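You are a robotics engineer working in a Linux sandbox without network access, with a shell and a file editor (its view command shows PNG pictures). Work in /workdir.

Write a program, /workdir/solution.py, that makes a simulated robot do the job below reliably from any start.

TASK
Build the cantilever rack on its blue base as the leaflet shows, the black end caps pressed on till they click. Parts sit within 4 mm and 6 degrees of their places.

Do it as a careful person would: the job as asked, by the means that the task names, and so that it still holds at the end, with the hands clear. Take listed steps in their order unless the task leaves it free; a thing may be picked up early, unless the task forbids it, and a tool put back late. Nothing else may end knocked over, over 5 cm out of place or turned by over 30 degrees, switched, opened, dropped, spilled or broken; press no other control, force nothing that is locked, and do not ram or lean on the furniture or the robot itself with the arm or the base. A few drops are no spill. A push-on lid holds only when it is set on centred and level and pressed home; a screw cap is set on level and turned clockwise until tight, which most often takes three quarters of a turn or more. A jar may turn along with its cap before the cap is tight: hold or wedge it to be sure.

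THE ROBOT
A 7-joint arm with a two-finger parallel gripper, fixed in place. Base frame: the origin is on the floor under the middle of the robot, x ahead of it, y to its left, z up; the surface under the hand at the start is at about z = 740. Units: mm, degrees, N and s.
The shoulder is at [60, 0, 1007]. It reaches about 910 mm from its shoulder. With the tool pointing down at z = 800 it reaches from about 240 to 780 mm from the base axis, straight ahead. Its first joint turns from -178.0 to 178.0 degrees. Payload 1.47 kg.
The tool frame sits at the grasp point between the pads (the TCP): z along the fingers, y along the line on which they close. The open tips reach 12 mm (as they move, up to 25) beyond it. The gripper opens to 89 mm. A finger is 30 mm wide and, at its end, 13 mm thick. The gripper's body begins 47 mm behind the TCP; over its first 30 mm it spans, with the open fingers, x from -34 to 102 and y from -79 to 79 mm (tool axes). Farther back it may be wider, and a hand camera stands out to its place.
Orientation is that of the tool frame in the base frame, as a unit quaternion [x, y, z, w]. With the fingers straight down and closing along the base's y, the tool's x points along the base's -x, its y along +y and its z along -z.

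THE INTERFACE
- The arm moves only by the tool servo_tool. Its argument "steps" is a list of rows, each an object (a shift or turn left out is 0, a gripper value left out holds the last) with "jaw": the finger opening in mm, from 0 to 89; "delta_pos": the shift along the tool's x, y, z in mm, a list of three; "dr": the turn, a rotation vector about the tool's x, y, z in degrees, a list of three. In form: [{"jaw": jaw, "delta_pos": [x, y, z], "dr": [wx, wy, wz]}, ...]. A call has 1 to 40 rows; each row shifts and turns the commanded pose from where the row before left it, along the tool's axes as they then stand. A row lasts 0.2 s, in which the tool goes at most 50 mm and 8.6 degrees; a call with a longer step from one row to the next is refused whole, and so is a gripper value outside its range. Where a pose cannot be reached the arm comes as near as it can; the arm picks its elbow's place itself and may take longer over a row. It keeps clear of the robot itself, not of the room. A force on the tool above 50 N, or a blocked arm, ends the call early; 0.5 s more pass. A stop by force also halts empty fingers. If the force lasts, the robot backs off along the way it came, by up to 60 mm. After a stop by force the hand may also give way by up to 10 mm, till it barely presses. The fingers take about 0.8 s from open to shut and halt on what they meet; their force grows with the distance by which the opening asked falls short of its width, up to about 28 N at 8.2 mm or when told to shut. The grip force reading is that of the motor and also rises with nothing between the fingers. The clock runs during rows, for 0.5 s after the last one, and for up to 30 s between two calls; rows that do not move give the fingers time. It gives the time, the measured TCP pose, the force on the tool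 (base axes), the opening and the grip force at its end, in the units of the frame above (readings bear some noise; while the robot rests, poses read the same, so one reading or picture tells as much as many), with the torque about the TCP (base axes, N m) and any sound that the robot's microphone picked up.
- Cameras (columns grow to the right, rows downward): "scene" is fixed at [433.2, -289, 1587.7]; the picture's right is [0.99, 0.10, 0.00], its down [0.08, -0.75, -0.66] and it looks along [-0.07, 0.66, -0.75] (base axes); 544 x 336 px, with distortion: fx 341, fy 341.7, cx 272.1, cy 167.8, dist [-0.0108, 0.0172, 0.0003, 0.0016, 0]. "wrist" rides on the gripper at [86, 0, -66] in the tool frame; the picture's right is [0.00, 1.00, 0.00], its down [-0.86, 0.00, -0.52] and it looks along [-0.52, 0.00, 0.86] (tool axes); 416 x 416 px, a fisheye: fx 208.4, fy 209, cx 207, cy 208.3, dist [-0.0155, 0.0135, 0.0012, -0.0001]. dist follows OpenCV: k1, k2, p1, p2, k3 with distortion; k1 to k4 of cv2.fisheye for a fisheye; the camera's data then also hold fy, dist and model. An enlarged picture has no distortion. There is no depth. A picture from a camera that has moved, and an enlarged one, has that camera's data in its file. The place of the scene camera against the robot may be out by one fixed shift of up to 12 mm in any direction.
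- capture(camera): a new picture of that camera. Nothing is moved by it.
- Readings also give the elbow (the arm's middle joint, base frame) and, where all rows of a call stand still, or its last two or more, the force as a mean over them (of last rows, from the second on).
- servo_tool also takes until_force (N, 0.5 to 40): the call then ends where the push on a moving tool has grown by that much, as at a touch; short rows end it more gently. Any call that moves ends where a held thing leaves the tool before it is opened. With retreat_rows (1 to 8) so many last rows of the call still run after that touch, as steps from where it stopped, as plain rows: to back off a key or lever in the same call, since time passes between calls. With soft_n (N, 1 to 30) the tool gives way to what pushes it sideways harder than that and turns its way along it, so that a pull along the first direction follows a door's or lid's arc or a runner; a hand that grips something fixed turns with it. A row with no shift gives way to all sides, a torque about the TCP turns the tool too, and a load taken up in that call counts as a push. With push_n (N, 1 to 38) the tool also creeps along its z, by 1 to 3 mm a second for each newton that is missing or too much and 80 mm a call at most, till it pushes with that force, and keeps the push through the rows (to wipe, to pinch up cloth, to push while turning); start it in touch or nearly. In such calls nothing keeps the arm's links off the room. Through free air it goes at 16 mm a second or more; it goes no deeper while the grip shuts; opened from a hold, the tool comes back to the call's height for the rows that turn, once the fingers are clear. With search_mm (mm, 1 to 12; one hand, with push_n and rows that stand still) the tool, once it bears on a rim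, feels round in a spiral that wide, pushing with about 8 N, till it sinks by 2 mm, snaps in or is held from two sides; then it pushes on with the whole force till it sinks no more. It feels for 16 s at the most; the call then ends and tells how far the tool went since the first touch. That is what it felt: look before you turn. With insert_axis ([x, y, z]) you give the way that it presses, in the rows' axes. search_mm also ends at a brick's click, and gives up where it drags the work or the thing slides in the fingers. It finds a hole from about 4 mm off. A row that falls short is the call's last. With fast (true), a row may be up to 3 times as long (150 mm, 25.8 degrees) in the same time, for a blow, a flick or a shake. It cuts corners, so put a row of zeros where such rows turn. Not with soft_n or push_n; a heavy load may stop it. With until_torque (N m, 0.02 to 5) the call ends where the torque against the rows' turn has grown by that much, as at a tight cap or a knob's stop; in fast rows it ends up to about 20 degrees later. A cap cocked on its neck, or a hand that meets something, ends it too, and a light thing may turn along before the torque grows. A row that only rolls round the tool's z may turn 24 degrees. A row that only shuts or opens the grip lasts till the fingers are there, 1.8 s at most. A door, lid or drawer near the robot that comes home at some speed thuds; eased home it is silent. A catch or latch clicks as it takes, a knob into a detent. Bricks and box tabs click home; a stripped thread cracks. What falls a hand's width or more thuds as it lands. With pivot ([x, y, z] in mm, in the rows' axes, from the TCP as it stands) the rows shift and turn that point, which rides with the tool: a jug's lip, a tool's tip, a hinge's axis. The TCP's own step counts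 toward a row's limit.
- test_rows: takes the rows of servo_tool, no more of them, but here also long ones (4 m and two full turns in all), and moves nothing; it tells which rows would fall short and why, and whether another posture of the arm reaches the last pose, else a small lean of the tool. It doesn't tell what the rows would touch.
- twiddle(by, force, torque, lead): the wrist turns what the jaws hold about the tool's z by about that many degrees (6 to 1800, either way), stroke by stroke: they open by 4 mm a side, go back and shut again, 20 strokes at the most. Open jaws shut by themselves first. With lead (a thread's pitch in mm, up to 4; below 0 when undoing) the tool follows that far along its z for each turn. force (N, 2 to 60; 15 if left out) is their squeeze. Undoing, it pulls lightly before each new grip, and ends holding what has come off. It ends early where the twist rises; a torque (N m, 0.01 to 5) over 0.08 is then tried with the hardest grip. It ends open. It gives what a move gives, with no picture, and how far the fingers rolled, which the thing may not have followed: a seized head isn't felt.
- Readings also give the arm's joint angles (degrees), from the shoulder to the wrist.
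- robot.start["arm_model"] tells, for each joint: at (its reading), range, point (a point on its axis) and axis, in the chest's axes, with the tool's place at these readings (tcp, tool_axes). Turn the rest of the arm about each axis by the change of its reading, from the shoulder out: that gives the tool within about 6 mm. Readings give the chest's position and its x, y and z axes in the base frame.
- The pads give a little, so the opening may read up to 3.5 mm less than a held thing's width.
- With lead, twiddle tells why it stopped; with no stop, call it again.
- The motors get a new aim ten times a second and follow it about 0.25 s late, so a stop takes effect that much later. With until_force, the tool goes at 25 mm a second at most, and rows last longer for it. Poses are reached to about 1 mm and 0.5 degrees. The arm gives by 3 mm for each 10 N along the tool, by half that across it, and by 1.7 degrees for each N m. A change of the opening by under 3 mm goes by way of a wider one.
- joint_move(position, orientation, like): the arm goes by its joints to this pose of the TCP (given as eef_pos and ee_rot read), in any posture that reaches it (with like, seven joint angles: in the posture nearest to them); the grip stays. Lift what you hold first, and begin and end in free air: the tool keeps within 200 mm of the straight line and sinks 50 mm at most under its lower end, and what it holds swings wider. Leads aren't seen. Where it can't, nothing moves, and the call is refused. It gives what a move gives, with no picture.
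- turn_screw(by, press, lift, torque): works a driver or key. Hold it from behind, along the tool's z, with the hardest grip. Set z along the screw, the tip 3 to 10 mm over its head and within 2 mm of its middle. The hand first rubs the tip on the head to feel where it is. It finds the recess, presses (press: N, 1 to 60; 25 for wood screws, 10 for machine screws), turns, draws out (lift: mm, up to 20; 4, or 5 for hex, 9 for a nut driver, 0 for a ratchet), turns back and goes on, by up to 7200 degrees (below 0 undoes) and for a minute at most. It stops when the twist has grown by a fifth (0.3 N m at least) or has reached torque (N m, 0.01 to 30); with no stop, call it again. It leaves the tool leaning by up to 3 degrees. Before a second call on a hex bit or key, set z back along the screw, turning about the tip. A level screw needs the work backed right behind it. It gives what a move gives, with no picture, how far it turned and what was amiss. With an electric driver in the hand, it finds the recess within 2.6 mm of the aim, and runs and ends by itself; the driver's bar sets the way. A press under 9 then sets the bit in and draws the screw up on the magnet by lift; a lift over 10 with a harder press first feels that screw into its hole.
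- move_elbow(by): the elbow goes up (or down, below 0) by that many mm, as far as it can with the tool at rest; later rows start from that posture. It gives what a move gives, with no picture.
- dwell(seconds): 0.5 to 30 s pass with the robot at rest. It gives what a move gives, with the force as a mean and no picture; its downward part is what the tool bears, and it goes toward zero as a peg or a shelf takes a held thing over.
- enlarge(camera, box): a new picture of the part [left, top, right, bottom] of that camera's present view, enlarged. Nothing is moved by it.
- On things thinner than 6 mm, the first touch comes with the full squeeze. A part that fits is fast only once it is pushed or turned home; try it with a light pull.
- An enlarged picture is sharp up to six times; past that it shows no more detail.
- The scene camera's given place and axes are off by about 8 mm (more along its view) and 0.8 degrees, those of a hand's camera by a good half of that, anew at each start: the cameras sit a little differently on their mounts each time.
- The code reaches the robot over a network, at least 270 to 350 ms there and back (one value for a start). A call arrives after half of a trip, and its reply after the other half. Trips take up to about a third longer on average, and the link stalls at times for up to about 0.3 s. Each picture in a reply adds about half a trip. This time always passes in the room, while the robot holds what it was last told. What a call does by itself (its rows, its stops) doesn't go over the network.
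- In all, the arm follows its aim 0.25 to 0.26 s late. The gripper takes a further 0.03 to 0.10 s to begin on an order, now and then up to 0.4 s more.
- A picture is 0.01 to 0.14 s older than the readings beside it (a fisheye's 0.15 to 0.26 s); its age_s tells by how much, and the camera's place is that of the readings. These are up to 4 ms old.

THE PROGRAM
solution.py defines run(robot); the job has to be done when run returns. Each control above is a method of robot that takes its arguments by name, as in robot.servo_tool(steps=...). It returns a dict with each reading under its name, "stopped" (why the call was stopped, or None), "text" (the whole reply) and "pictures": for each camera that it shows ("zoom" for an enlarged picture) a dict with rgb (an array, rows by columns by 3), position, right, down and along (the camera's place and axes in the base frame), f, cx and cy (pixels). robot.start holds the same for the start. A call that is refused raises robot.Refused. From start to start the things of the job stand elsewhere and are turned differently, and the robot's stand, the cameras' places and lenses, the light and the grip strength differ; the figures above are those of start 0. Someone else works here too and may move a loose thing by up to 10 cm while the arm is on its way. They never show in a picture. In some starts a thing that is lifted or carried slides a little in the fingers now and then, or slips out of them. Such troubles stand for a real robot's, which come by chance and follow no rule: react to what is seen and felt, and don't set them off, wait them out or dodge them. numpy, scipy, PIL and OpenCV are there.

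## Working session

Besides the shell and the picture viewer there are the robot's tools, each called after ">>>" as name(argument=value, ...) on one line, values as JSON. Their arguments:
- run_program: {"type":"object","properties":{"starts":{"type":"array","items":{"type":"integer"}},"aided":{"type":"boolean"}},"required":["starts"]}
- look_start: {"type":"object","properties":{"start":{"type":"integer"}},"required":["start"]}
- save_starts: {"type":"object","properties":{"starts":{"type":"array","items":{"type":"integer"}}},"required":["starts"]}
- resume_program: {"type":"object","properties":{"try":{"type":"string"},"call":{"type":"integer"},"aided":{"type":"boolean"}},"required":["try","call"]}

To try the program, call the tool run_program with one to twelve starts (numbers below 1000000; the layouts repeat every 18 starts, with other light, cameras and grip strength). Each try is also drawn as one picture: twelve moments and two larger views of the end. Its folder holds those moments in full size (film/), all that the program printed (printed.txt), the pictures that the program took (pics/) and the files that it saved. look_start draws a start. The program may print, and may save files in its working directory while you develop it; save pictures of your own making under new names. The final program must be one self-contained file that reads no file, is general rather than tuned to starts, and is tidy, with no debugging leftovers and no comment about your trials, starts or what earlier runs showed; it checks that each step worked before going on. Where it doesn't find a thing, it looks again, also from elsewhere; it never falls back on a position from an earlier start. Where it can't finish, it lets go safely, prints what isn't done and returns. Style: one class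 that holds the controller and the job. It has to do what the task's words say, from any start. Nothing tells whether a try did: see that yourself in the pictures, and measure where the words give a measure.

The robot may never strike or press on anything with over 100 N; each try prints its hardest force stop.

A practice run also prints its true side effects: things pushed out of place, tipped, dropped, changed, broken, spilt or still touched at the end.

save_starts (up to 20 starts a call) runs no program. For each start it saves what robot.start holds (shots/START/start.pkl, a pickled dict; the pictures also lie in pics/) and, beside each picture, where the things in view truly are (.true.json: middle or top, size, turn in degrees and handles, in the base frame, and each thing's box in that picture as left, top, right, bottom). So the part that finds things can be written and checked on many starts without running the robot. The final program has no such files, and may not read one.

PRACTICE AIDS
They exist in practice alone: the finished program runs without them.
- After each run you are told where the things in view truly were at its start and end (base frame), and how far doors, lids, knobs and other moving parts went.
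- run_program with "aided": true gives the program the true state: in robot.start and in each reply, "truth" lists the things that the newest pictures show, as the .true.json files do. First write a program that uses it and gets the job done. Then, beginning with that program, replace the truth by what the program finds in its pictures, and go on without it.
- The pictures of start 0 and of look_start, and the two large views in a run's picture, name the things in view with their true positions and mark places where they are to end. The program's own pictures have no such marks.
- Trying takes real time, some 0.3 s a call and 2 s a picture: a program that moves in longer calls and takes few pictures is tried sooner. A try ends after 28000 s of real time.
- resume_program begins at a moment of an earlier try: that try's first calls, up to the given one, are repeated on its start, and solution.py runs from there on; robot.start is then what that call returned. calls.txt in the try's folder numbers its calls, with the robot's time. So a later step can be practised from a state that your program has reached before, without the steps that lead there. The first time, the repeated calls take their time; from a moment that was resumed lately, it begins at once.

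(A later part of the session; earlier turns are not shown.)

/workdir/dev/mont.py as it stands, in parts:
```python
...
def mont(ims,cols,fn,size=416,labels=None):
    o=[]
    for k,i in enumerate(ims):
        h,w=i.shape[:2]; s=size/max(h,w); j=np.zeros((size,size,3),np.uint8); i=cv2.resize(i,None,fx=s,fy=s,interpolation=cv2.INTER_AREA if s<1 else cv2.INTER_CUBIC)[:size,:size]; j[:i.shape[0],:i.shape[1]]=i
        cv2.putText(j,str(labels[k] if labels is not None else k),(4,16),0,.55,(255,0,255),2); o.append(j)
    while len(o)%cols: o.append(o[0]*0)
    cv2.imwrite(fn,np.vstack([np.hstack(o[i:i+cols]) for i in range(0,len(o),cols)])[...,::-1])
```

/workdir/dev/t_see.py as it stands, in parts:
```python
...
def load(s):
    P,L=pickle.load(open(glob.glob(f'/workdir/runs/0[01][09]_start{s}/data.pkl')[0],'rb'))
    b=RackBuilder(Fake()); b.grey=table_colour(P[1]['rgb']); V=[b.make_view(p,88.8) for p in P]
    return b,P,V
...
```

>>> run_program(starts=[46,48,49,50,51,52,53,54,55,56,57,58])

```text
start 46: the program ran to its end; ended at 62 s after 39 calls; force stops 0; side effects: none; picture: runs/011_start46/film.png
truly, at the start (base frame, mm): blue rack base middle [403.0, 304.0, 771.0], turned -45.0 degrees; blue upright middle [656.0, 102.0, 860.0], turned 112.0 degrees; blue upright middle [693.0, 396.0, 860.0], turned 97.0 degrees; orange arm middle [119.0, 461.0, 770.0], turned 152.0 degrees; yellow stop pin middle [731.0, 38.0, 759.0], turned -105.0 degrees; orange arm middle [137.0, 601.0, 750.0], turned 53.0 degrees; yellow stop pin middle [703.0, 11.0, 759.0], turned 6.0 degrees; orange arm middle [242.0, 436.0, 759.0], turned 147.0 degrees; yellow stop pin middle [318.0, 212.0, 759.0], turned -103.0 degrees; orange arm middle [289.0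, 625.0, 770.0], turned -7.0 degrees; yellow stop pin middle [474.0, 76.0, 759.0], turned 82.0 degrees; orange arm middle [632.0, 481.0, 750.0], turned 11.0 degrees; yellow stop pin middle [441.0, 125.0, 759.0], turned 162.0 degrees; orange arm middle [53.0, 541.0, 750.0], turned -129.0 degrees; yellow stop pin middle [396.0, 137.0, 759.0], turned -84.0 degrees; green back tie middle [479.0, 409.0, 762.0], turned -50.0 degrees
truly, at the end (base frame, mm): blue rack base middle [403.0, 304.0, 771.0], turned -45.0 degrees; blue upright middle [656.0, 102.0, 860.0], turned 112.0 degrees; blue upright middle [693.0, 396.0, 860.0], turned 97.0 degrees; orange arm middle [119.0, 461.0, 770.0], turned 152.0 degrees; yellow stop pin middle [731.0, 38.0, 759.0], turned -105.0 degrees; orange arm middle [137.0, 601.0, 750.0], turned 53.0 degrees; yellow stop pin middle [703.0, 11.0, 759.0], turned 6.0 degrees; orange arm middle [242.0, 436.0, 759.0], turned 147.0 degrees; yellow stop pin middle [318.0, 212.0, 759.0], turned -103.0 degrees; orange arm middle [289.0, 625.0, 770.0], turned -7.0 degrees; yellow stop pin middle [474.0, 76.0, 759.0], turned 82.0 degrees; orange arm middle [632.0, 481.0, 750.0], turned 11.0 degrees; yellow stop pin middle [441.0, 125.0, 759.0], turned 162.0 degrees; orange arm middle [53.0, 541.0, 750.0], turned -129.0 degrees; yellow stop pin middle [396.0, 137.0, 759.0], turned -84.0 degrees; green back tie middle [479.0, 409.0, 762.0], turned -50.0 degrees
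19 real 83 cpu 2

start 48: the program ran to its end; ended at 57 s after 37 calls; force stops 0; side effects: none; picture: runs/011_start48/film.png
truly, at the start (base frame, mm): blue rack base middle [199.0, 375.0, 771.0], turned 3.0 degrees; blue upright middle [389.0, 578.0, 878.0], turned 77.0 degrees; blue upright middle [565.0, 540.0, 860.0], turned -73.0 degrees; orange arm middle [-120.0, 305.0, 756.0], turned 92.0 degrees; yellow stop pin middle [428.0, 324.0, 759.0], turned -28.0 degrees; orange arm middle [0.0, 298.0, 750.0], turned 99.0 degrees; yellow stop pin middle [379.0, 286.0, 759.0], turned 128.0 degrees; orange arm middle [-147.0, 538.0, 758.0], turned -90.0 degrees; yellow stop pin middle [537.0, 434.0, 759.0], turned -103.0 degrees; orange arm middle [-195.0, 423.0, 750.0], turned -7.0 degrees; yellow stop pin middle [362.0, 646.0, 759.0], turned 2.0 degrees; orange arm middle [-75.0, 529.0, 774.0], turned 0.0 degrees; yellow stop pin middle [503.0, 449.0, 759.0], turned -65.0 degrees; orange arm middle [47.0, 436.0, 750.0], turned 16.0 degrees; yellow stop pin middle [132.0, 255.0, 759.0], turned -56.0 degrees; green back tie middle [158.0, 559.0, 762.0], turned 166.0 degrees
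truly, at the end (base frame, mm): blue rack base middle [199.0, 375.0, 771.0], turned 3.0 degrees; blue upright middle [389.0, 578.0, 878.0], turned 77.0 degrees; blue upright middle [565.0, 540.0, 860.0], turned -73.0 degrees; orange arm middle [-120.0, 305.0, 756.0], turned 92.0 degrees; yellow stop pin middle [428.0, 324.0, 759.0], turned -28.0 degrees; orange arm middle [0.0, 298.0, 750.0], turned 99.0 degrees; yellow stop pin middle [379.0, 286.0, 759.0], turned 128.0 degrees; orange arm middle [-147.0, 538.0, 758.0], turned -90.0 degrees; yellow stop pin middle [537.0, 434.0, 759.0], turned -103.0 degrees; orange arm middle [-195.0, 423.0, 750.0], turned -7.0 degrees; yellow stop pin middle [362.0, 646.0, 759.0], turned 2.0 degrees; orange arm middle [-75.0, 529.0, 774.0], turned 0.0 degrees; yellow stop pin middle [503.0, 449.0, 759.0], turned -65.0 degrees; orange arm middle [47.0, 436.0, 750.0], turned 16.0 degrees; yellow stop pin middle [132.0, 255.0, 759.0], turned -56.0 degrees; green back tie middle [158.0, 559.0, 762.0], turned 166.0 degrees
18 real 76 cpu 3

start 49: the program ran to its end; ended at 41 s after 27 calls; force stops 0; side effects: none; picture: runs/011_start49/film.png
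truly, at the start (base frame, mm): blue rack base middle [277.0, 412.0, 771.0], turned -1.0 degrees; blue upright middle [557.0, 466.0, 860.0], turned 159.0 degrees; blue upright middle [665.0, 439.0, 860.0], turned -164.0 degrees; orange arm middle [-104.0, 425.0, 755.0], turned 92.0 degrees; yellow stop pin middle [678.0, 288.0, 759.0], turned 169.0 degrees; orange arm middle [-52.0, 311.0, 759.0], turned 107.0 degrees; yellow stop pin middle [447.0, 661.0, 759.0], turned -71.0 degrees; orange arm middle [59.0, 310.0, 755.0], turned 78.0 degrees; yellow stop pin middle [309.0, 294.0, 759.0], turned 41.0 degrees; orange arm middle [12.0, 548.0, 762.0], turned -161.0 degrees; yellow stop pin middle [532.0, 313.0, 759.0], turned -90.0 degrees; orange arm middle [-129.0, 527.0, 750.0], turned 174.0 degrees; yellow stop pin middle [609.0, 394.0, 759.0], turned -126.0 degrees; orange arm middle [102.0, 533.0, 762.0], turned 140.0 degrees; yellow stop pin middle [366.0, 288.0, 759.0], turned -92.0 degrees; green back tie middle [271.0, 534.0, 762.0], turned -1.0 degrees
truly, at the end (base frame, mm): blue rack base middle [277.0, 412.0, 771.0], turned -1.0 degrees; blue upright middle [557.0, 466.0, 860.0], turned 159.0 degrees; blue upright middle [665.0, 439.0, 860.0], turned -164.0 degrees; orange arm middle [-104.0, 425.0, 755.0], turned 92.0 degrees; yellow stop pin middle [678.0, 288.0, 759.0], turned 169.0 degrees; orange arm middle [-52.0, 311.0, 759.0], turned 107.0 degrees; yellow stop pin middle [447.0, 661.0, 759.0], turned -71.0 degrees; orange arm middle [59.0, 310.0, 755.0], turned 78.0 degrees; yellow stop pin middle [309.0, 294.0, 759.0], turned 41.0 degrees; orange arm middle [12.0, 548.0, 762.0], turned -161.0 degrees; yellow stop pin middle [532.0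, 313.0, 759.0], turned -90.0 degrees; orange arm middle [-129.0, 527.0, 750.0], turned 174.0 degrees; yellow stop pin middle [609.0, 394.0, 759.0], turned -126.0 degrees; orange arm middle [102.0, 533.0, 762.0], turned 140.0 degrees; yellow stop pin middle [366.0, 288.0, 759.0], turned -92.0 degrees; green back tie middle [271.0, 534.0, 762.0], turned -1.0 degrees
Traceback (most recent call last):
  File "solution.py", line 7, in run
    V=b.explore()
  File "/workdir/dev/rack.py", line 972, in explore
    raise Stuck('the base is not in sight')
rack.Stuck: the base is not in sight
13 real 58 cpu 3

start 50: the program ran to its end; ended at 57 s after 39 calls; force stops 0; side effects: none; picture: runs/011_start50/film.png
truly, at the start (base frame, mm): blue rack base middle [332.0, 305.0, 771.0], turned -44.0 degrees; blue upright middle [545.0, 24.0, 860.0], turned 130.0 degrees; blue upright middle [503.0, -52.0, 860.0], turned 133.0 degrees; orange arm middle [152.0, 504.0, 774.0], turned -179.0 degrees; yellow stop pin middle [494.0, 242.0, 759.0], turned -50.0 degrees; orange arm middle [243.0, 232.0, 750.0], turned 44.0 degrees; yellow stop pin middle [673.0, 106.0, 759.0], turned 100.0 degrees; orange arm middle [276.0, 461.0, 755.0], turned 117.0 degrees; yellow stop pin middle [647.0, 463.0, 759.0], turned -18.0 degrees; orange arm middle [207.0, 605.0, 774.0], turned -44.0 degrees; yellow stop pin middle [750.0, 375.0, 759.0], turned -28.0 degrees; orange arm middle [124.0, 658.0, 750.0], turned 106.0 degrees; yellow stop pin middle [420.0, 36.0, 759.0], turned 5.0 degrees; orange arm middle [50.0, 450.0, 759.0], turned 1.0 degrees; yellow stop pin middle [346.0, 117.0, 759.0], turned -37.0 degrees; green back tie middle [462.0, 390.0, 762.0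], turned -29.0 degrees
truly, at the end (base frame, mm): blue rack base middle [332.0, 305.0, 771.0], turned -44.0 degrees; blue upright middle [545.0, 24.0, 860.0], turned 130.0 degrees; blue upright middle [503.0, -52.0, 860.0], turned 133.0 degrees; orange arm middle [152.0, 504.0, 774.0], turned -179.0 degrees; yellow stop pin middle [494.0, 242.0, 759.0], turned -50.0 degrees; orange arm middle [243.0, 232.0, 750.0], turned 44.0 degrees; yellow stop pin middle [673.0, 106.0, 759.0], turned 100.0 degrees; orange arm middle [276.0, 461.0, 755.0], turned 117.0 degrees; yellow stop pin middle [647.0, 463.0, 759.0], turned -18.0 degrees; orange arm middle [207.0, 605.0, 774.0], turned -44.0 degrees; yellow stop pin middle [750.0, 375.0, 759.0], turned -28.0 degrees; orange arm middle [124.0, 658.0, 750.0], turned 106.0 degrees; yellow stop pin middle [420.0, 36.0, 759.0], turned 5.0 degrees; orange arm middle [50.0, 450.0, 759.0], turned 1.0 degrees; yellow stop pin middle [346.0, 117.0, 759.0], turned -37.0 degrees; green back tie middle [462.0, 390.0, 762.0], turned -29.0 degrees
19 real 79 cpu 3

start 51: the program ran to its end; ended at 66 s after 41 calls; force stops 0; side effects: none; picture: runs/011_start51/film.png
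truly, at the start (base frame, mm): blue rack base middle [350.0, -270.0, 771.0], turned -90.0 degrees; blue upright middle [452.0, -548.0, 878.0], turned 39.0 degrees; blue upright middle [565.0, -638.0, 860.0], turned 96.0 degrees; orange arm middle [488.0, 131.0, 750.0], turned 40.0 degrees; yellow stop pin middle [232.0, -541.0, 759.0], turned 171.0 degrees; orange arm middle [217.0, -273.0, 750.0], turned 0.0 degrees; yellow stop pin middle [502.0, -427.0, 759.0], turned 95.0 degrees; orange arm middle [336.0, 120.0, 750.0], turned 150.0 degrees; yellow stop pin middle [582.0, -499.0, 759.0], turned -22.0 degrees; orange arm middle [454.0, -106.0, 774.0], turned 44.0 degrees; yellow stop pin middle [351.0, -671.0, 759.0], turned 16.0 degrees; orange arm middle [559.0, 65.0, 750.0], turned 176.0 degrees; yellow stop pin middle [339.0, -407.0, 759.0], turned -7.0 degrees; orange arm middle [384.0, -101.0, 759.0], turned 50.0 degrees; yellow stop pin middle [229.0, -508.0, 759.0], turned -131.0 degrees; green back tie middle [500.0, -281.0, 762.0], turned -98.0 degrees
truly, at the end (base frame, mm): blue rack base middle [350.0, -270.0, 771.0], turned -90.0 degrees; blue upright middle [452.0, -548.0, 878.0], turned 39.0 degrees; blue upright middle [565.0, -638.0, 860.0], turned 96.0 degrees; orange arm middle [488.0, 131.0, 750.0], turned 40.0 degrees; yellow stop pin middle [232.0, -541.0, 759.0], turned 171.0 degrees; orange arm middle [217.0, -273.0, 750.0], turned 0.0 degrees; yellow stop pin middle [502.0, -427.0, 759.0], turned 95.0 degrees; orange arm middle [336.0, 120.0, 750.0], turned 150.0 degrees; yellow stop pin middle [582.0, -499.0, 759.0], turned -22.0 degrees; orange arm middle [454.0, -106.0, 774.0], turned 44.0 degrees; yellow stop pin middle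 [351.0, -671.0, 759.0], turned 16.0 degrees; orange arm middle [559.0, 65.0, 750.0], turned 176.0 degrees; yellow stop pin middle [339.0, -407.0, 759.0], turned -7.0 degrees; orange arm middle [384.0, -101.0, 759.0], turned 50.0 degrees; yellow stop pin middle [229.0, -508.0, 759.0], turned -131.0 degrees; green back tie middle [500.0, -281.0, 762.0], turned -98.0 degrees
19 real 88 cpu 3

start 52: the program ran to its end; ended at 54 s after 38 calls; force stops 0; side effects: none; picture: runs/011_start52/film.png
truly, at the start (base frame, mm): blue rack base middle [163.0, 414.0, 771.0], turned -2.0 degrees; blue upright middle [398.0, 671.0, 860.0], turned -146.0 degrees; blue upright middle [614.0, 455.0, 763.0], turned -86.0 degrees; orange arm middle [-201.0, 351.0, 750.0], turned -169.0 degrees; yellow stop pin middle [545.0, 512.0, 759.0], turned 71.0 degrees; orange arm middle [-119.0, 419.0, 759.0], turned 12.0 degrees; yellow stop pin middle [546.0, 399.0, 759.0], turned -163.0 degrees; orange arm middle [3.0, 428.0, 759.0], turned -142.0 degrees; yellow stop pin middle [397.0, 306.0, 759.0], turned -158.0 degrees; orange arm middle [-131.0, 506.0, 774.0], turned -143.0 degrees; yellow stop pin middle [622.0, 392.0, 759.0], turned -90.0 degrees; orange arm middle [-8.0, 274.0, 761.0], turned 95.0 degrees; yellow stop pin middle [582.0, 272.0, 759.0], turned -77.0 degrees; orange arm middle [-207.0, 582.0, 750.0], turned 8.0 degrees; yellow stop pin middle [409.0, 472.0, 759.0], turned -94.0 degrees; green back tie middle [182.0, 541.0, 762.0], turned 1.0 degrees
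truly, at the end (base frame, mm): blue rack base middle [163.0, 414.0, 771.0], turned -2.0 degrees; blue upright middle [398.0, 671.0, 860.0], turned -146.0 degrees; blue upright middle [614.0, 455.0, 763.0], turned -86.0 degrees; orange arm middle [-201.0, 351.0, 750.0], turned -169.0 degrees; yellow stop pin middle [545.0, 512.0, 759.0], turned 71.0 degrees; orange arm middle [-119.0, 419.0, 759.0], turned 12.0 degrees; yellow stop pin middle [546.0, 399.0, 759.0], turned -163.0 degrees; orange arm middle [3.0, 428.0, 759.0], turned -142.0 degrees; yellow stop pin middle [397.0, 306.0, 759.0], turned -158.0 degrees; orange arm middle [-131.0, 506.0, 774.0], turned -143.0 degrees; yellow stop pin middle [622.0, 392.0, 759.0], turned -90.0 degrees; orange arm middle [-8.0, 274.0, 761.0], turned 95.0 degrees; yellow stop pin middle [582.0, 272.0, 759.0], turned -77.0 degrees; orange arm middle [-207.0, 582.0, 750.0], turned 8.0 degrees; yellow stop pin middle [409.0, 472.0, 759.0], turned -94.0 degrees; green back tie middle [182.0, 541.0, 762.0], turned 1.0 degrees
18 real 81 cpu 3

start 53: the program ran to its end; ended at 62 s after 40 calls; force stops 0; side effects: none; picture: runs/011_start53/film.png
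truly, at the start (base frame, mm): blue rack base middle [447.0, 177.0, 771.0], turned -93.0 degrees; blue upright middle [364.0, -36.0, 773.0], turned -86.0 degrees; blue upright middle [578.0, 32.0, 860.0], turned 42.0 degrees; orange arm middle [513.0, 480.0, 765.0], turned -131.0 degrees; yellow stop pin middle [438.0, 35.0, 759.0], turned 117.0 degrees; orange arm middle [327.0, 416.0, 757.0], turned -1.0 degrees; yellow stop pin middle [512.0, -287.0, 759.0], turned -56.0 degrees; orange arm middle [323.0, 321.0, 750.0], turned 129.0 degrees; yellow stop pin middle [684.0, -117.0, 759.0], turned 45.0 degrees; orange arm middle [404.0, 571.0, 750.0], turned -114.0 degrees; yellow stop pin middle [503.0, -171.0, 759.0], turned -141.0 degrees; orange arm middle [662.0, 409.0, 750.0], turned 172.0 degrees; yellow stop pin middle [342.0, -78.0, 759.0], turned -171.0 degrees; orange arm middle [486.0, 344.0, 772.0], turned 176.0 degrees; yellow stop pin middle [329.0, -154.0, 759.0], turned -56.0 degrees; green back tie middle [725.0, 131.0, 747.0], turned 56.0 degrees
truly, at the end (base frame, mm): blue rack base middle [447.0, 177.0, 771.0], turned -93.0 degrees; blue upright middle [364.0, -36.0, 773.0], turned -86.0 degrees; blue upright middle [578.0, 32.0, 860.0], turned 42.0 degrees; orange arm middle [513.0, 480.0, 765.0], turned -131.0 degrees; yellow stop pin middle [438.0, 35.0, 759.0], turned 117.0 degrees; orange arm middle [327.0, 416.0, 757.0], turned -1.0 degrees; yellow stop pin middle [512.0, -287.0, 759.0], turned -56.0 degrees; orange arm middle [323.0, 321.0, 750.0], turned 129.0 degrees; yellow stop pin middle [684.0, -117.0, 759.0], turned 45.0 degrees; orange arm middle [404.0, 571.0, 750.0], turned -114.0 degrees; yellow stop pin middle [503.0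, -171.0, 759.0], turned -141.0 degrees; orange arm middle [662.0, 409.0, 750.0], turned 172.0 degrees; yellow stop pin middle [342.0, -78.0, 759.0], turned -171.0 degrees; orange arm middle [486.0, 344.0, 772.0], turned 176.0 degrees; yellow stop pin middle [329.0, -154.0, 759.0], turned -56.0 degrees; green back tie middle [725.0, 131.0, 747.0], turned 56.0 degrees
19 real 88 cpu 3

start 54: the program ran to its end; ended at 63 s after 39 calls; force stops 0; side effects: none; picture: runs/011_start54/film.png
truly, at the start (base frame, mm): blue rack base middle [262.0, 375.0, 771.0], turned -48.0 degrees; blue upright middle [705.0, 274.0, 860.0], turned -17.0 degrees; blue upright middle [602.0, 323.0, 878.0], turned -112.0 degrees; orange arm middle [-5.0, 618.0, 774.0], turned -61.0 degrees; yellow stop pin middle [468.0, 388.0, 759.0], turned 28.0 degrees; orange arm middle [22.0, 569.0, 774.0], turned -61.0 degrees; yellow stop pin middle [413.0, 37.0, 759.0], turned 177.0 degrees; orange arm middle [-58.0, 664.0, 750.0], turned 149.0 degrees; yellow stop pin middle [350.0, 108.0, 759.0], turned -162.0 degrees; orange arm middle [137.0, 704.0, 773.0], turned -37.0 degrees; yellow stop pin middle [294.0, 203.0, 759.0], turned 148.0 degrees; orange arm middle [147.0, 567.0, 774.0], turned -15.0 degrees; yellow stop pin middle [621.0, 149.0, 759.0], turned -17.0 degrees; orange arm middle [-12.0, 469.0, 746.0], turned 153.0 degrees; yellow stop pin middle [528.0, 181.0, 759.0], turned -156.0 degrees; green back tie middle [433.0, 483.0, 762.0], turned 80.0 degrees
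truly, at the end (base frame, mm): blue rack base middle [262.0, 375.0, 771.0], turned -48.0 degrees; blue upright middle [705.0, 274.0, 860.0], turned -17.0 degrees; blue upright middle [602.0, 323.0, 878.0], turned -112.0 degrees; orange arm middle [-5.0, 618.0, 774.0], turned -61.0 degrees; yellow stop pin middle [468.0, 388.0, 759.0], turned 28.0 degrees; orange arm middle [22.0, 569.0, 774.0], turned -61.0 degrees; yellow stop pin middle [413.0, 37.0, 759.0], turned 177.0 degrees; orange arm middle [-58.0, 664.0, 750.0], turned 149.0 degrees; yellow stop pin middle [350.0, 108.0, 759.0], turned -162.0 degrees; orange arm middle [137.0, 704.0, 773.0], turned -37.0 degrees; yellow stop pin middle [294.0, 203.0, 759.0], turned 148.0 degrees; orange arm middle [147.0, 567.0, 774.0], turned -15.0 degrees; yellow stop pin middle [621.0, 149.0, 759.0], turned -17.0 degrees; orange arm middle [-12.0, 469.0, 746.0], turned 153.0 degrees; yellow stop pin middle [528.0, 181.0, 759.0], turned -156.0 degrees; green back tie middle [433.0, 483.0, 762.0], turned 80.0 degrees
19 real 85 cpu 3

start 55: the program ran to its end; ended at 44 s after 29 calls; force stops 0; side effects: none; picture: runs/011_start55/film.png
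truly, at the start (base frame, mm): blue rack base middle [398.0, 310.0, 771.0], turned -41.0 degrees; blue upright middle [443.0, 121.0, 860.0], turned -152.0 degrees; blue upright middle [685.0, 326.0, 860.0], turned -179.0 degrees; orange arm middle [310.0, 548.0, 774.0], turned -99.0 degrees; yellow stop pin middle [704.0, 66.0, 759.0], turned 174.0 degrees; orange arm middle [104.0, 547.0, 750.0], turned -123.0 degrees; yellow stop pin middle [336.0, 186.0, 759.0], turned -77.0 degrees; orange arm middle [109.0, 456.0, 750.0], turned -147.0 degrees; yellow stop pin middle [396.0, 150.0, 759.0], turned -122.0 degrees; orange arm middle [187.0, 592.0, 750.0], turned -63.0 degrees; yellow stop pin middle [567.0, 283.0, 759.0], turned 25.0 degrees; orange arm middle [297.0, 717.0, 750.0], turned -95.0 degrees; yellow stop pin middle [627.0, -94.0, 759.0], turned 103.0 degrees; orange arm middle [390.0, 482.0, 760.0], turned -74.0 degrees; yellow stop pin middle [609.0, -18.0, 759.0], turned 84.0 degrees; green back tie middle [498.0, 405.0, 762.0], turned -35.0 degrees
truly, at the end (base frame, mm): blue rack base middle [398.0, 310.0, 771.0], turned -41.0 degrees; blue upright middle [443.0, 121.0, 860.0], turned -152.0 degrees; blue upright middle [685.0, 326.0, 860.0], turned -179.0 degrees; orange arm middle [310.0, 548.0, 774.0], turned -99.0 degrees; yellow stop pin middle [704.0, 66.0, 759.0], turned 174.0 degrees; orange arm middle [104.0, 547.0, 750.0], turned -123.0 degrees; yellow stop pin middle [336.0, 186.0, 759.0], turned -77.0 degrees; orange arm middle [109.0, 456.0, 750.0], turned -147.0 degrees; yellow stop pin middle [396.0, 150.0, 759.0], turned -122.0 degrees; orange arm middle [187.0, 592.0, 750.0], turned -63.0 degrees; yellow stop pin middle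 [567.0, 283.0, 759.0], turned 25.0 degrees; orange arm middle [297.0, 717.0, 750.0], turned -95.0 degrees; yellow stop pin middle [627.0, -94.0, 759.0], turned 103.0 degrees; orange arm middle [390.0, 482.0, 760.0], turned -74.0 degrees; yellow stop pin middle [609.0, -18.0, 759.0], turned 84.0 degrees; green back tie middle [498.0, 405.0, 762.0], turned -35.0 degrees
Traceback (most recent call last):
  File "solution.py", line 7, in run
    V=b.explore()
  File "/workdir/dev/rack.py", line 972, in explore
    raise Stuck('the base is not in sight')
rack.Stuck: the base is not in sight
13 real 64 cpu 5

start 56: the program ran to its end; ended at 65 s after 40 calls; force stops 0; side effects: none; picture: runs/011_start56/film.png
truly, at the start (base frame, mm): blue rack base middle [332.0, 375.0, 771.0], turned -45.0 degrees; blue upright middle [487.0, 172.0, 785.0], turned -29.0 degrees; blue upright middle [595.0, 84.0, 860.0], turned 33.0 degrees; orange arm middle [148.0, 434.0, 759.0], turned 45.0 degrees; yellow stop pin middle [489.0, 112.0, 747.0], turned 45.0 degrees; orange arm middle [79.0, 649.0, 750.0], turned -7.0 degrees; yellow stop pin middle [279.0, 265.0, 759.0], turned -27.0 degrees; orange arm middle [173.0, 720.0, 755.0], turned -140.0 degrees; yellow stop pin middle [568.0, 460.0, 759.0], turned -169.0 degrees; orange arm middle [341.0, 589.0, 750.0], turned -36.0 degrees; yellow stop pin middle [221.0, 308.0, 759.0], turned -79.0 degrees; orange arm middle [193.0, 577.0, 759.0], turned 141.0 degrees; yellow stop pin middle [682.0, 176.0, 759.0], turned -97.0 degrees; orange arm middle [197.0, 504.0, 759.0], turned 144.0 degrees; yellow stop pin middle [610.0, 31.0, 759.0], turned -112.0 degrees; green back tie middle [661.0, 376.0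, 747.0], turned -31.0 degrees
truly, at the end (base frame, mm): blue rack base middle [332.0, 375.0, 771.0], turned -45.0 degrees; blue upright middle [487.0, 172.0, 785.0], turned -29.0 degrees; blue upright middle [595.0, 84.0, 860.0], turned 33.0 degrees; orange arm middle [148.0, 434.0, 759.0], turned 45.0 degrees; orange arm middle [79.0, 649.0, 750.0], turned -7.0 degrees; yellow stop pin middle [279.0, 265.0, 759.0], turned -27.0 degrees; orange arm middle [173.0, 720.0, 755.0], turned -140.0 degrees; yellow stop pin middle [568.0, 460.0, 759.0], turned -169.0 degrees; orange arm middle [341.0, 589.0, 750.0], turned -36.0 degrees; yellow stop pin middle [221.0, 308.0, 759.0], turned -79.0 degrees; orange arm middle [193.0, 577.0, 759.0], turned 141.0 degrees; yellow stop pin middle [682.0, 176.0, 759.0], turned -97.0 degrees; orange arm middle [197.0, 504.0, 759.0], turned 144.0 degrees; yellow stop pin middle [610.0, 31.0, 759.0], turned -112.0 degrees; green back tie middle [661.0, 376.0, 747.0], turned -31.0 degrees; green back tie middle [466.0, 509.0, 762.0], turned -45.0 degrees
19 real 82 cpu 2

start 57: the program ran to its end; ended at 56 s after 36 calls; force stops 0; side effects: none; picture: runs/011_start57/film.png
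truly, at the start (base frame, mm): blue rack base middle [135.0, 453.0, 771.0], turned -3.0 degrees; blue upright middle [507.0, 450.0, 860.0], turned -45.0 degrees; blue upright middle [413.0, 356.0, 860.0], turned -169.0 degrees; orange arm middle [-193.0, 408.0, 763.0], turned 23.0 degrees; yellow stop pin middle [498.0, 550.0, 759.0], turned -97.0 degrees; orange arm middle [-304.0, 528.0, 750.0], turned -173.0 degrees; yellow stop pin middle [453.0, 515.0, 759.0], turned 44.0 degrees; orange arm middle [-112.0, 455.0, 774.0], turned -3.0 degrees; yellow stop pin middle [497.0, 337.0, 759.0], turned -99.0 degrees; orange arm middle [-38.0, 336.0, 750.0], turned 83.0 degrees; yellow stop pin middle [316.0, 337.0, 759.0], turned 137.0 degrees; orange arm middle [-167.0, 570.0, 774.0], turned 140.0 degrees; yellow stop pin middle [437.0, 410.0, 759.0], turned -71.0 degrees; orange arm middle [-32.0, 624.0, 763.0], turned 28.0 degrees; yellow stop pin middle [217.0, 325.0, 759.0], turned 98.0 degrees; green back tie middle [228.0, 715.0, 747.0], turned -76.0 degrees
truly, at the end (base frame, mm): blue rack base middle [135.0, 453.0, 771.0], turned -3.0 degrees; blue upright middle [507.0, 450.0, 860.0], turned -45.0 degrees; blue upright middle [413.0, 356.0, 860.0], turned -169.0 degrees; orange arm middle [-193.0, 408.0, 763.0], turned 23.0 degrees; yellow stop pin middle [498.0, 550.0, 759.0], turned -97.0 degrees; orange arm middle [-304.0, 528.0, 750.0], turned -173.0 degrees; yellow stop pin middle [453.0, 515.0, 759.0], turned 44.0 degrees; orange arm middle [-112.0, 455.0, 774.0], turned -3.0 degrees; yellow stop pin middle [497.0, 337.0, 759.0], turned -99.0 degrees; orange arm middle [-38.0, 336.0, 750.0], turned 83.0 degrees; yellow stop pin middle [316.0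, 337.0, 759.0], turned 137.0 degrees; orange arm middle [-167.0, 570.0, 774.0], turned 140.0 degrees; yellow stop pin middle [437.0, 410.0, 759.0], turned -71.0 degrees; orange arm middle [-32.0, 624.0, 763.0], turned 28.0 degrees; yellow stop pin middle [217.0, 325.0, 759.0], turned 98.0 degrees; green back tie middle [228.0, 715.0, 747.0], turned -76.0 degrees
17 real 74 cpu 3

start 58: the program ran to its end; ended at 59 s after 39 calls; force stops 0; side effects: none; picture: runs/011_start58/film.png
truly, at the start (base frame, mm): blue rack base middle [245.0, 393.0, 771.0], turned -11.0 degrees; blue upright middle [683.0, 520.0, 860.0], turned 31.0 degrees; blue upright middle [517.0, 502.0, 878.0], turned -161.0 degrees; yellow stop pin middle [455.0, 469.0, 759.0], turned 1.0 degrees; orange arm middle [15.0, 476.0, 765.0], turned 5.0 degrees; yellow stop pin middle [487.0, 296.0, 759.0], turned 9.0 degrees; orange arm middle [-21.0, 585.0, 755.0], turned -106.0 degrees; yellow stop pin middle [400.0, 526.0, 759.0], turned -33.0 degrees; orange arm middle [-119.0, 392.0, 750.0], turned 103.0 degrees; yellow stop pin middle [646.0, 412.0, 759.0], turned 142.0 degrees; orange arm middle [-104.0, 470.0, 750.0], turned 45.0 degrees; yellow stop pin middle [570.0, 311.0, 759.0], turned 17.0 degrees; orange arm middle [92.0, 604.0, 763.0], turned 102.0 degrees; yellow stop pin middle [397.0, 287.0, 759.0], turned -52.0 degrees; green back tie middle [412.0, 665.0, 747.0], turned -90.0 degrees; green back tie middle [282.0, 694.0, 747.0], turned 148.0 degrees
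truly, at the end (base frame, mm): blue rack base middle [245.0, 393.0, 771.0], turned -11.0 degrees; blue upright middle [683.0, 520.0, 860.0], turned 31.0 degrees; blue upright middle [517.0, 502.0, 878.0], turned -161.0 degrees; orange arm middle [-59.0, 323.0, 755.0], turned 99.0 degrees; yellow stop pin middle [455.0, 469.0, 759.0], turned 1.0 degrees; orange arm middle [15.0, 476.0, 765.0], turned 5.0 degrees; yellow stop pin middle [487.0, 296.0, 759.0], turned 9.0 degrees; orange arm middle [-21.0, 585.0, 755.0], turned -106.0 degrees; yellow stop pin middle [400.0, 526.0, 759.0], turned -33.0 degrees; orange arm middle [-119.0, 392.0, 750.0], turned 103.0 degrees; yellow stop pin middle [646.0, 412.0, 759.0], turned 142.0 degrees; orange arm middle [-104.0, 470.0, 750.0], turned 45.0 degrees; yellow stop pin middle [570.0, 311.0, 759.0], turned 17.0 degrees; orange arm middle [92.0, 604.0, 763.0], turned 102.0 degrees; yellow stop pin middle [397.0, 287.0, 759.0], turned -52.0 degrees; green back tie middle [412.0, 665.0, 747.0], turned -90.0 degrees
19 real 82 cpu 3
```

```bash
cd /workdir; cat dev/dv.py dev/spy.py dev/t_see.py dev/build.py dev/mont.py; nproc; free -g
```

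```text
import sys,pickle,time,json,glob; sys.path.insert(0,'/workdir/dev')
from rack import *
import rack
from mont import mont
np.set_printoptions(suppress=True,precision=2,linewidth=170)
PAL=np.array([[170,170,170],[0,60,255],[0,200,0],[255,90,0],[255,255,0],[0,0,0],[200,160,110],[90,0,90],[255,255,255],[0,255,255],[255,0,255]],np.uint8)
def truth(L):
    th={}
    for f in sorted(glob.glob(f'/workdir/shots/{L%18}/pics/*.true.json')):
        for t in json.load(open(f))['things']: th[(t['name'],tuple(t['centre']))]=t
    return [dict(t,kind=t['name'].split()[-1]) for t in th.values()]
def overlay(b,view,rgb,z=2,things=None):
    im=cv2.resize(rgb,None,fx=z,fy=z,interpolation=cv2.INTER_CUBIC)
    for t in things or b.things:
        (v,eye,boxes,cols),=b.sights([view],t.pose[:3,3],SHAPES[t.kind].reach,t); L=inverse(t.pose)
        pts,out,off,found,g=match_edges(SHAPES[t.kind],L@eye,view,2,(L@boxes,cols))
        for u,f in zip(project(view,L@eye,pts)[0],found&(abs(off)<.5+.7*g)):
            cv2.circle(im,(int(((u[0]+.5)*z-.5)*8),int(((u[1]+.5)*z-.5)*8)),8,(0,255,255) if f else (255,0,255),-1,cv2.LINE_AA,3)
    return im
def compare(b,L):
    out=[]
    for t in truth(L):
        c=[x for x in b.all_of(t['kind'])]
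        if not c: out.append(t['kind']+':none'); continue
        ctr=lambda x:(x.pose@[0,0,31 if x.kind=='base' else 0,1])[:3]
        x=min(c,key=lambda x:np.linalg.norm(ctr(x)-t['centre'])); d=np.linalg.norm(ctr(x)-t['centre']); tilt=np.degrees(np.arccos(np.clip(x.pose[2,2],-1,1)))
        if d>2.2 or abs(tilt-t['tilt'])>5: out.append('%s@%s d%.1f tilt %d/%d'%(t['kind'],[int(v) for v in t['centre']],d,tilt,t['tilt']))
    miss={k:s.count-len(b.all_of(k)) for k,s in SHAPES.items() if len(b.all_of(k))!=s.count}
    return miss,out
class Fake: start={}
"""Recording proxy for development runs."""
import pickle,time,traceback,numpy as np
class Spy:
    def __init__(s,robot):
        s._r=robot; s.Refused=robot.Refused; s.start=dict(robot.start); s.start.pop('truth',None); s.log=[]; s.pics=[]; s.gap=robot.start.get('finger_gap',88); s.truth=robot.start.get('truth'); s.t0=time.time(); s.c0=time.process_time()
    def __getattr__(s,name):
        def f(**k):
            try: r=getattr(s._r,name)(**k)
            except s.Refused as e:
                s.log.append(dict(call=name,args=k,refused=str(e))); print('REFUSED',len(s.log),name,str(e)[:80],np.round(k.get('like',0))); raise
            r=dict(r); t=r.pop('truth',None); s.truth=t or s.truth; s.gap=r.get('finger_gap',s.gap)
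            s.log.append(dict({a:b for a,b in r.items() if a!='pictures'},call=name,args=k,truth=t))
            if name=='enlarge': s.pics.append(dict(r['pictures']['zoom'],gap=s.gap,call=len(s.log),truth=t))
            return r
        return f
    def save(s): pickle.dump((s.pics,s.log),open('data.pkl','wb'))
from dv import *
def load(s):
    P,L=pickle.load(open(glob.glob(f'/workdir/runs/0[01][09]_start{s}/data.pkl')[0],'rb'))
    b=RackBuilder(Fake()); b.grey=table_colour(P[1]['rgb']); V=[b.make_view(p,88.8) for p in P]
    return b,P,V
def see(s):
    b,P,V=load(s); t=time.time(); tt=[]
    b.map_table(V[:2]); b.find(V[:2],'base'); 
    if not b.things: print(s,'no base'); return b,P,V
    b.calibrate(V[2:],b.things,(20,14,10,6,4,3,2,2)); tt.append(time.time()-t)
    for g in (('arm holder',),('tie holder','upright holder','pin holder'),('upright',),('tie',),('arm',),('pin',),('cap',)):
        b.find(V,*g); tt.append(time.time()-t)
    print(s,difference(CAMERA,b.mount),np.round(np.diff([0]+tt),1),*compare(b,s))
    return b,P,V
if __name__=='__main__':
    ims=[]
    for s in map(int,sys.argv[1:]):
        b,P,V=see(s); pickle.dump((b.things,b.mount,b.grey),open(f'/tmp/w{s}.pkl','wb'))
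        for k in (1,3,5): ims+=[overlay(b,V[k],P[k]['rgb']),PAL[V[k].label]]
    mont(ims[:12],4,'/tmp/a.png',416)
import glob
s=''.join(open(f).read() for f in sorted(glob.glob('/workdir/dev/src/*.py')))
open('/workdir/dev/rack.py','w').write(s)
import cv2,numpy as np
def mont(ims,cols,fn,size=416,labels=None):
    o=[]
    for k,i in enumerate(ims):
        h,w=i.shape[:2]; s=size/max(h,w); j=np.zeros((size,size,3),np.uint8); i=cv2.resize(i,None,fx=s,fy=s,interpolation=cv2.INTER_AREA if s<1 else cv2.INTER_CUBIC)[:size,:size]; j[:i.shape[0],:i.shape[1]]=i
        cv2.putText(j,str(labels[k] if labels is not None else k),(4,16),0,.55,(255,0,255),2); o.append(j)
    while len(o)%cols: o.append(o[0]*0)
    cv2.imwrite(fn,np.vstack([np.hstack(o[i:i+cols]) for i in range(0,len(o),cols)])[...,::-1])
2
               total        used        free      shared  buff/cache   available
Mem:               3           0           3           0           0           3
Swap:              0           0           0
```

>>> run_program(starts=[59,60,61,62])

```text
start 59: the program ran to its end; ended at 60 s after 40 calls; force stops 0; side effects: none; picture: runs/012_start59/film.png
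truly, at the start (base frame, mm): blue rack base middle [336.0, 367.0, 771.0], turned -91.0 degrees; blue upright middle [428.0, 635.0, 860.0], turned 1.0 degrees; blue upright middle [749.0, 502.0, 860.0], turned 69.0 degrees; orange arm middle [-74.0, 309.0, 758.0], turned -7.0 degrees; yellow stop pin middle [472.0, 675.0, 759.0], turned 102.0 degrees; orange arm middle [-12.0, 581.0, 750.0], turned 3.0 degrees; yellow stop pin middle [779.0, 344.0, 759.0], turned -98.0 degrees; orange arm middle [177.0, 540.0, 750.0], turned -2.0 degrees; yellow stop pin middle [439.0, 527.0, 759.0], turned -67.0 degrees; orange arm middle [-138.0, 383.0, 750.0], turned 84.0 degrees; yellow stop pin middle [477.0, 336.0, 759.0], turned -120.0 degrees; orange arm middle [40.0, 498.0, 774.0], turned -7.0 degrees; yellow stop pin middle [460.0, 414.0, 759.0], turned 92.0 degrees; orange arm middle [-54.0, 490.0, 758.0], turned -90.0 degrees; yellow stop pin middle [691.0, 291.0, 759.0], turned 162.0 degrees; green back tie middle [309.0, 516.0, 762.0], turned 3.0 degrees
truly, at the end (base frame, mm): blue rack base middle [336.0, 367.0, 771.0], turned -91.0 degrees; blue upright middle [428.0, 635.0, 860.0], turned 1.0 degrees; blue upright middle [749.0, 502.0, 860.0], turned 69.0 degrees; orange arm middle [-74.0, 309.0, 758.0], turned -7.0 degrees; orange arm middle [-12.0, 581.0, 750.0], turned 3.0 degrees; yellow stop pin middle [779.0, 344.0, 759.0], turned -98.0 degrees; orange arm middle [177.0, 540.0, 750.0], turned -2.0 degrees; yellow stop pin middle [439.0, 527.0, 759.0], turned -67.0 degrees; orange arm middle [-138.0, 383.0, 750.0], turned 84.0 degrees; yellow stop pin middle [477.0, 336.0, 759.0], turned -120.0 degrees; orange arm middle [40.0, 498.0, 774.0], turned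 -7.0 degrees; yellow stop pin middle [460.0, 414.0, 759.0], turned 92.0 degrees; orange arm middle [-54.0, 490.0, 758.0], turned -90.0 degrees; yellow stop pin middle [691.0, 291.0, 759.0], turned 162.0 degrees; green back tie middle [309.0, 516.0, 762.0], turned 3.0 degrees; green back tie middle [307.0, 566.0, 762.0], turned 3.0 degrees
19 real 64 cpu 3

start 60: the program ran to its end; ended at 60 s after 39 calls; force stops 0; side effects: none; picture: runs/012_start60/film.png
truly, at the start (base frame, mm): blue rack base middle [337.0, 273.0, 771.0], turned -42.0 degrees; blue upright middle [427.0, 393.0, 780.0], turned -139.0 degrees; blue upright middle [540.0, 163.0, 860.0], turned 49.0 degrees; orange arm middle [32.0, 513.0, 750.0], turned -176.0 degrees; yellow stop pin middle [703.0, 77.0, 759.0], turned 42.0 degrees; orange arm middle [267.0, 422.0, 753.0], turned 145.0 degrees; yellow stop pin middle [547.0, -27.0, 759.0], turned 43.0 degrees; orange arm middle [203.0, 425.0, 774.0], turned -43.0 degrees; yellow stop pin middle [467.0, 317.0, 759.0], turned 39.0 degrees; orange arm middle [172.0, 679.0, 750.0], turned -4.0 degrees; yellow stop pin middle [432.0, 123.0, 765.0], turned -27.0 degrees; orange arm middle [182.0, 509.0, 773.0], turned -40.0 degrees; yellow stop pin middle [311.0, 143.0, 759.0], turned 28.0 degrees; orange arm middle [154.0, 352.0, 751.0], turned 65.0 degrees; yellow stop pin middle [627.0, 612.0, 747.0], turned -78.0 degrees; green back tie middle [637.0, 371.0, 747.0], turned -40.0 degrees
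truly, at the end (base frame, mm): blue rack base middle [337.0, 273.0, 771.0], turned -42.0 degrees; blue upright middle [427.0, 393.0, 780.0], turned -139.0 degrees; blue upright middle [540.0, 163.0, 860.0], turned 49.0 degrees; orange arm middle [32.0, 513.0, 750.0], turned -176.0 degrees; yellow stop pin middle [703.0, 77.0, 759.0], turned 42.0 degrees; orange arm middle [267.0, 422.0, 753.0], turned 145.0 degrees; yellow stop pin middle [547.0, -27.0, 759.0], turned 43.0 degrees; orange arm middle [203.0, 425.0, 774.0], turned -43.0 degrees; yellow stop pin middle [467.0, 317.0, 759.0], turned 39.0 degrees; orange arm middle [172.0, 679.0, 750.0], turned -4.0 degrees; yellow stop pin middle [432.0, 123.0, 765.0], turned -27.0 degrees; orange arm middle [182.0, 509.0, 773.0], turned -40.0 degrees; yellow stop pin middle [311.0, 143.0, 759.0], turned 28.0 degrees; orange arm middle [154.0, 352.0, 751.0], turned 65.0 degrees; yellow stop pin middle [627.0, 612.0, 747.0], turned -78.0 degrees; green back tie middle [637.0, 371.0, 747.0], turned -40.0 degrees
19 real 62 cpu 3

start 61: the program ran to its end; ended at 37 s after 28 calls; force stops 0; side effects: none; picture: runs/012_start61/film.png
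truly, at the start (base frame, mm): blue rack base middle [360.0, 361.0, 771.0], turned -179.0 degrees; blue upright middle [619.0, 167.0, 860.0], turned 34.0 degrees; blue upright middle [417.0, 220.0, 860.0], turned -35.0 degrees; orange arm middle [395.0, 727.0, 750.0], turned 158.0 degrees; yellow stop pin middle [347.0, 236.0, 759.0], turned -126.0 degrees; orange arm middle [331.0, 600.0, 759.0], turned 47.0 degrees; yellow stop pin middle [705.0, 169.0, 759.0], turned 107.0 degrees; orange arm middle [396.0, 574.0, 774.0], turned 27.0 degrees; yellow stop pin middle [636.0, 0.0, 759.0], turned 122.0 degrees; orange arm middle [519.0, 676.0, 750.0], turned 6.0 degrees; yellow stop pin middle [388.0, 7.0, 759.0], turned -144.0 degrees; orange arm middle [522.0, 569.0, 774.0], turned -90.0 degrees; yellow stop pin middle [680.0, 341.0, 759.0], turned -68.0 degrees; orange arm middle [523.0, 513.0, 774.0], turned -90.0 degrees; yellow stop pin middle [461.0, -135.0, 759.0], turned 179.0 degrees; green back tie middle [513.0, 323.0, 762.0], turned 95.0 degrees
truly, at the end (base frame, mm): blue rack base middle [360.0, 361.0, 771.0], turned -179.0 degrees; blue upright middle [619.0, 167.0, 860.0], turned 34.0 degrees; blue upright middle [417.0, 220.0, 860.0], turned -35.0 degrees; orange arm middle [395.0, 727.0, 750.0], turned 158.0 degrees; yellow stop pin middle [347.0, 236.0, 759.0], turned -126.0 degrees; orange arm middle [331.0, 600.0, 759.0], turned 47.0 degrees; yellow stop pin middle [705.0, 169.0, 759.0], turned 107.0 degrees; orange arm middle [396.0, 574.0, 774.0], turned 27.0 degrees; yellow stop pin middle [636.0, 0.0, 759.0], turned 122.0 degrees; orange arm middle [519.0, 676.0, 750.0], turned 6.0 degrees; yellow stop pin middle [388.0, 7.0,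 759.0], turned -144.0 degrees; orange arm middle [522.0, 569.0, 774.0], turned -90.0 degrees; yellow stop pin middle [680.0, 341.0, 759.0], turned -68.0 degrees; orange arm middle [523.0, 513.0, 774.0], turned -90.0 degrees; yellow stop pin middle [461.0, -135.0, 759.0], turned 179.0 degrees; green back tie middle [513.0, 323.0, 762.0], turned 95.0 degrees
Traceback (most recent call last):
  File "solution.py", line 7, in run
    V=b.explore()
  File "/workdir/dev/rack.py", line 972, in explore
    raise Stuck('the base is not in sight')
rack.Stuck: the base is not in sight
13 real 46 cpu 5

start 62: the program ran to its end; ended at 62 s after 40 calls; force stops 0; side effects: none; picture: runs/012_start62/film.png
truly, at the start (base frame, mm): blue rack base middle [507.0, 226.0, 771.0], turned -87.0 degrees; blue upright middle [547.0, -153.0, 860.0], turned 35.0 degrees; blue upright middle [611.0, 192.0, 765.0], turned 159.0 degrees; orange arm middle [562.0, 548.0, 765.0], turned -95.0 degrees; yellow stop pin middle [394.0, 262.0, 759.0], turned -116.0 degrees; orange arm middle [467.0, 645.0, 755.0], turned -81.0 degrees; yellow stop pin middle [612.0, -193.0, 759.0], turned -78.0 degrees; orange arm middle [409.0, 491.0, 759.0], turned 98.0 degrees; yellow stop pin middle [406.0, 91.0, 759.0], turned -84.0 degrees; orange arm middle [689.0, 598.0, 750.0], turned 2.0 degrees; yellow stop pin middle [537.0, 344.0, 747.0], turned 101.0 degrees; orange arm middle [577.0, 476.0, 774.0], turned -112.0 degrees; yellow stop pin middle [731.0, -64.0, 759.0], turned 84.0 degrees; orange arm middle [555.0, 379.0, 754.0], turned 89.0 degrees; yellow stop pin middle [395.0, 227.0, 759.0], turned 81.0 degrees; green back tie middle [788.0, 129.0, 747.0],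 turned -104.0 degrees
truly, at the end (base frame, mm): blue rack base middle [507.0, 226.0, 771.0], turned -87.0 degrees; blue upright middle [547.0, -153.0, 860.0], turned 35.0 degrees; blue upright middle [611.0, 192.0, 765.0], turned 159.0 degrees; orange arm middle [562.0, 548.0, 765.0], turned -95.0 degrees; yellow stop pin middle [394.0, 262.0, 759.0], turned -116.0 degrees; orange arm middle [467.0, 645.0, 755.0], turned -81.0 degrees; orange arm middle [409.0, 491.0, 759.0], turned 98.0 degrees; yellow stop pin middle [406.0, 91.0, 759.0], turned -84.0 degrees; orange arm middle [689.0, 598.0, 750.0], turned 2.0 degrees; yellow stop pin middle [537.0, 344.0, 747.0], turned 101.0 degrees; orange arm middle [577.0, 476.0, 774.0], turned -112.0 degrees; yellow stop pin middle [731.0, -64.0, 759.0], turned 84.0 degrees; orange arm middle [555.0, 379.0, 754.0], turned 89.0 degrees; yellow stop pin middle [395.0, 227.0, 759.0], turned 81.0 degrees; green back tie middle [788.0, 129.0, 747.0], turned -104.0 degrees; green back tie middle [700.0, 245.0, 762.0], turned -89.0 degrees
19 real 66 cpu 3
```

```bash
cd /workdir/dev; python3 -c "
from dv import *
P,L=pickle.load(open('/workdir/runs/011_start54/data.pkl','rb'))
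mont([p['rgb'] for p in P],5,'/tmp/a.png',360); print(P[0]['rgb'].shape,[int(p['f']) for p in P])
"; python3 -c "import sklearn" ; python3 -c "import torch"; python3 -c "import numba"; which gcc cc g++
```

```text
(416, 416, 3) [97, 97, 97, 230, 245, 230, 242, 230, 243, 230, 201, 231, 203, 478, 576, 523, 633, 527, 632]Traceback (most recent call last):
  File "<string>", line 1, in <module>
    import sklearn
ModuleNotFoundError: No module named 'sklearn'
Traceback (most recent call last):
  File "<string>", line 1, in <module>
    import torch
ModuleNotFoundError: No module named 'torch'
Traceback (most recent call last):
  File "<string>", line 1, in <module>
    import numba
ModuleNotFoundError: No module named 'numba'
which: no gcc in (/usr/local/sbin:/usr/local/bin:/usr/sbin:/usr/bin:/sbin:/bin)
which: no cc in (/usr/local/sbin:/usr/local/bin:/usr/sbin:/usr/bin:/sbin:/bin)
which: no g++ in (/usr/local/sbin:/usr/local/bin:/usr/sbin:/usr/bin:/sbin:/bin)
```

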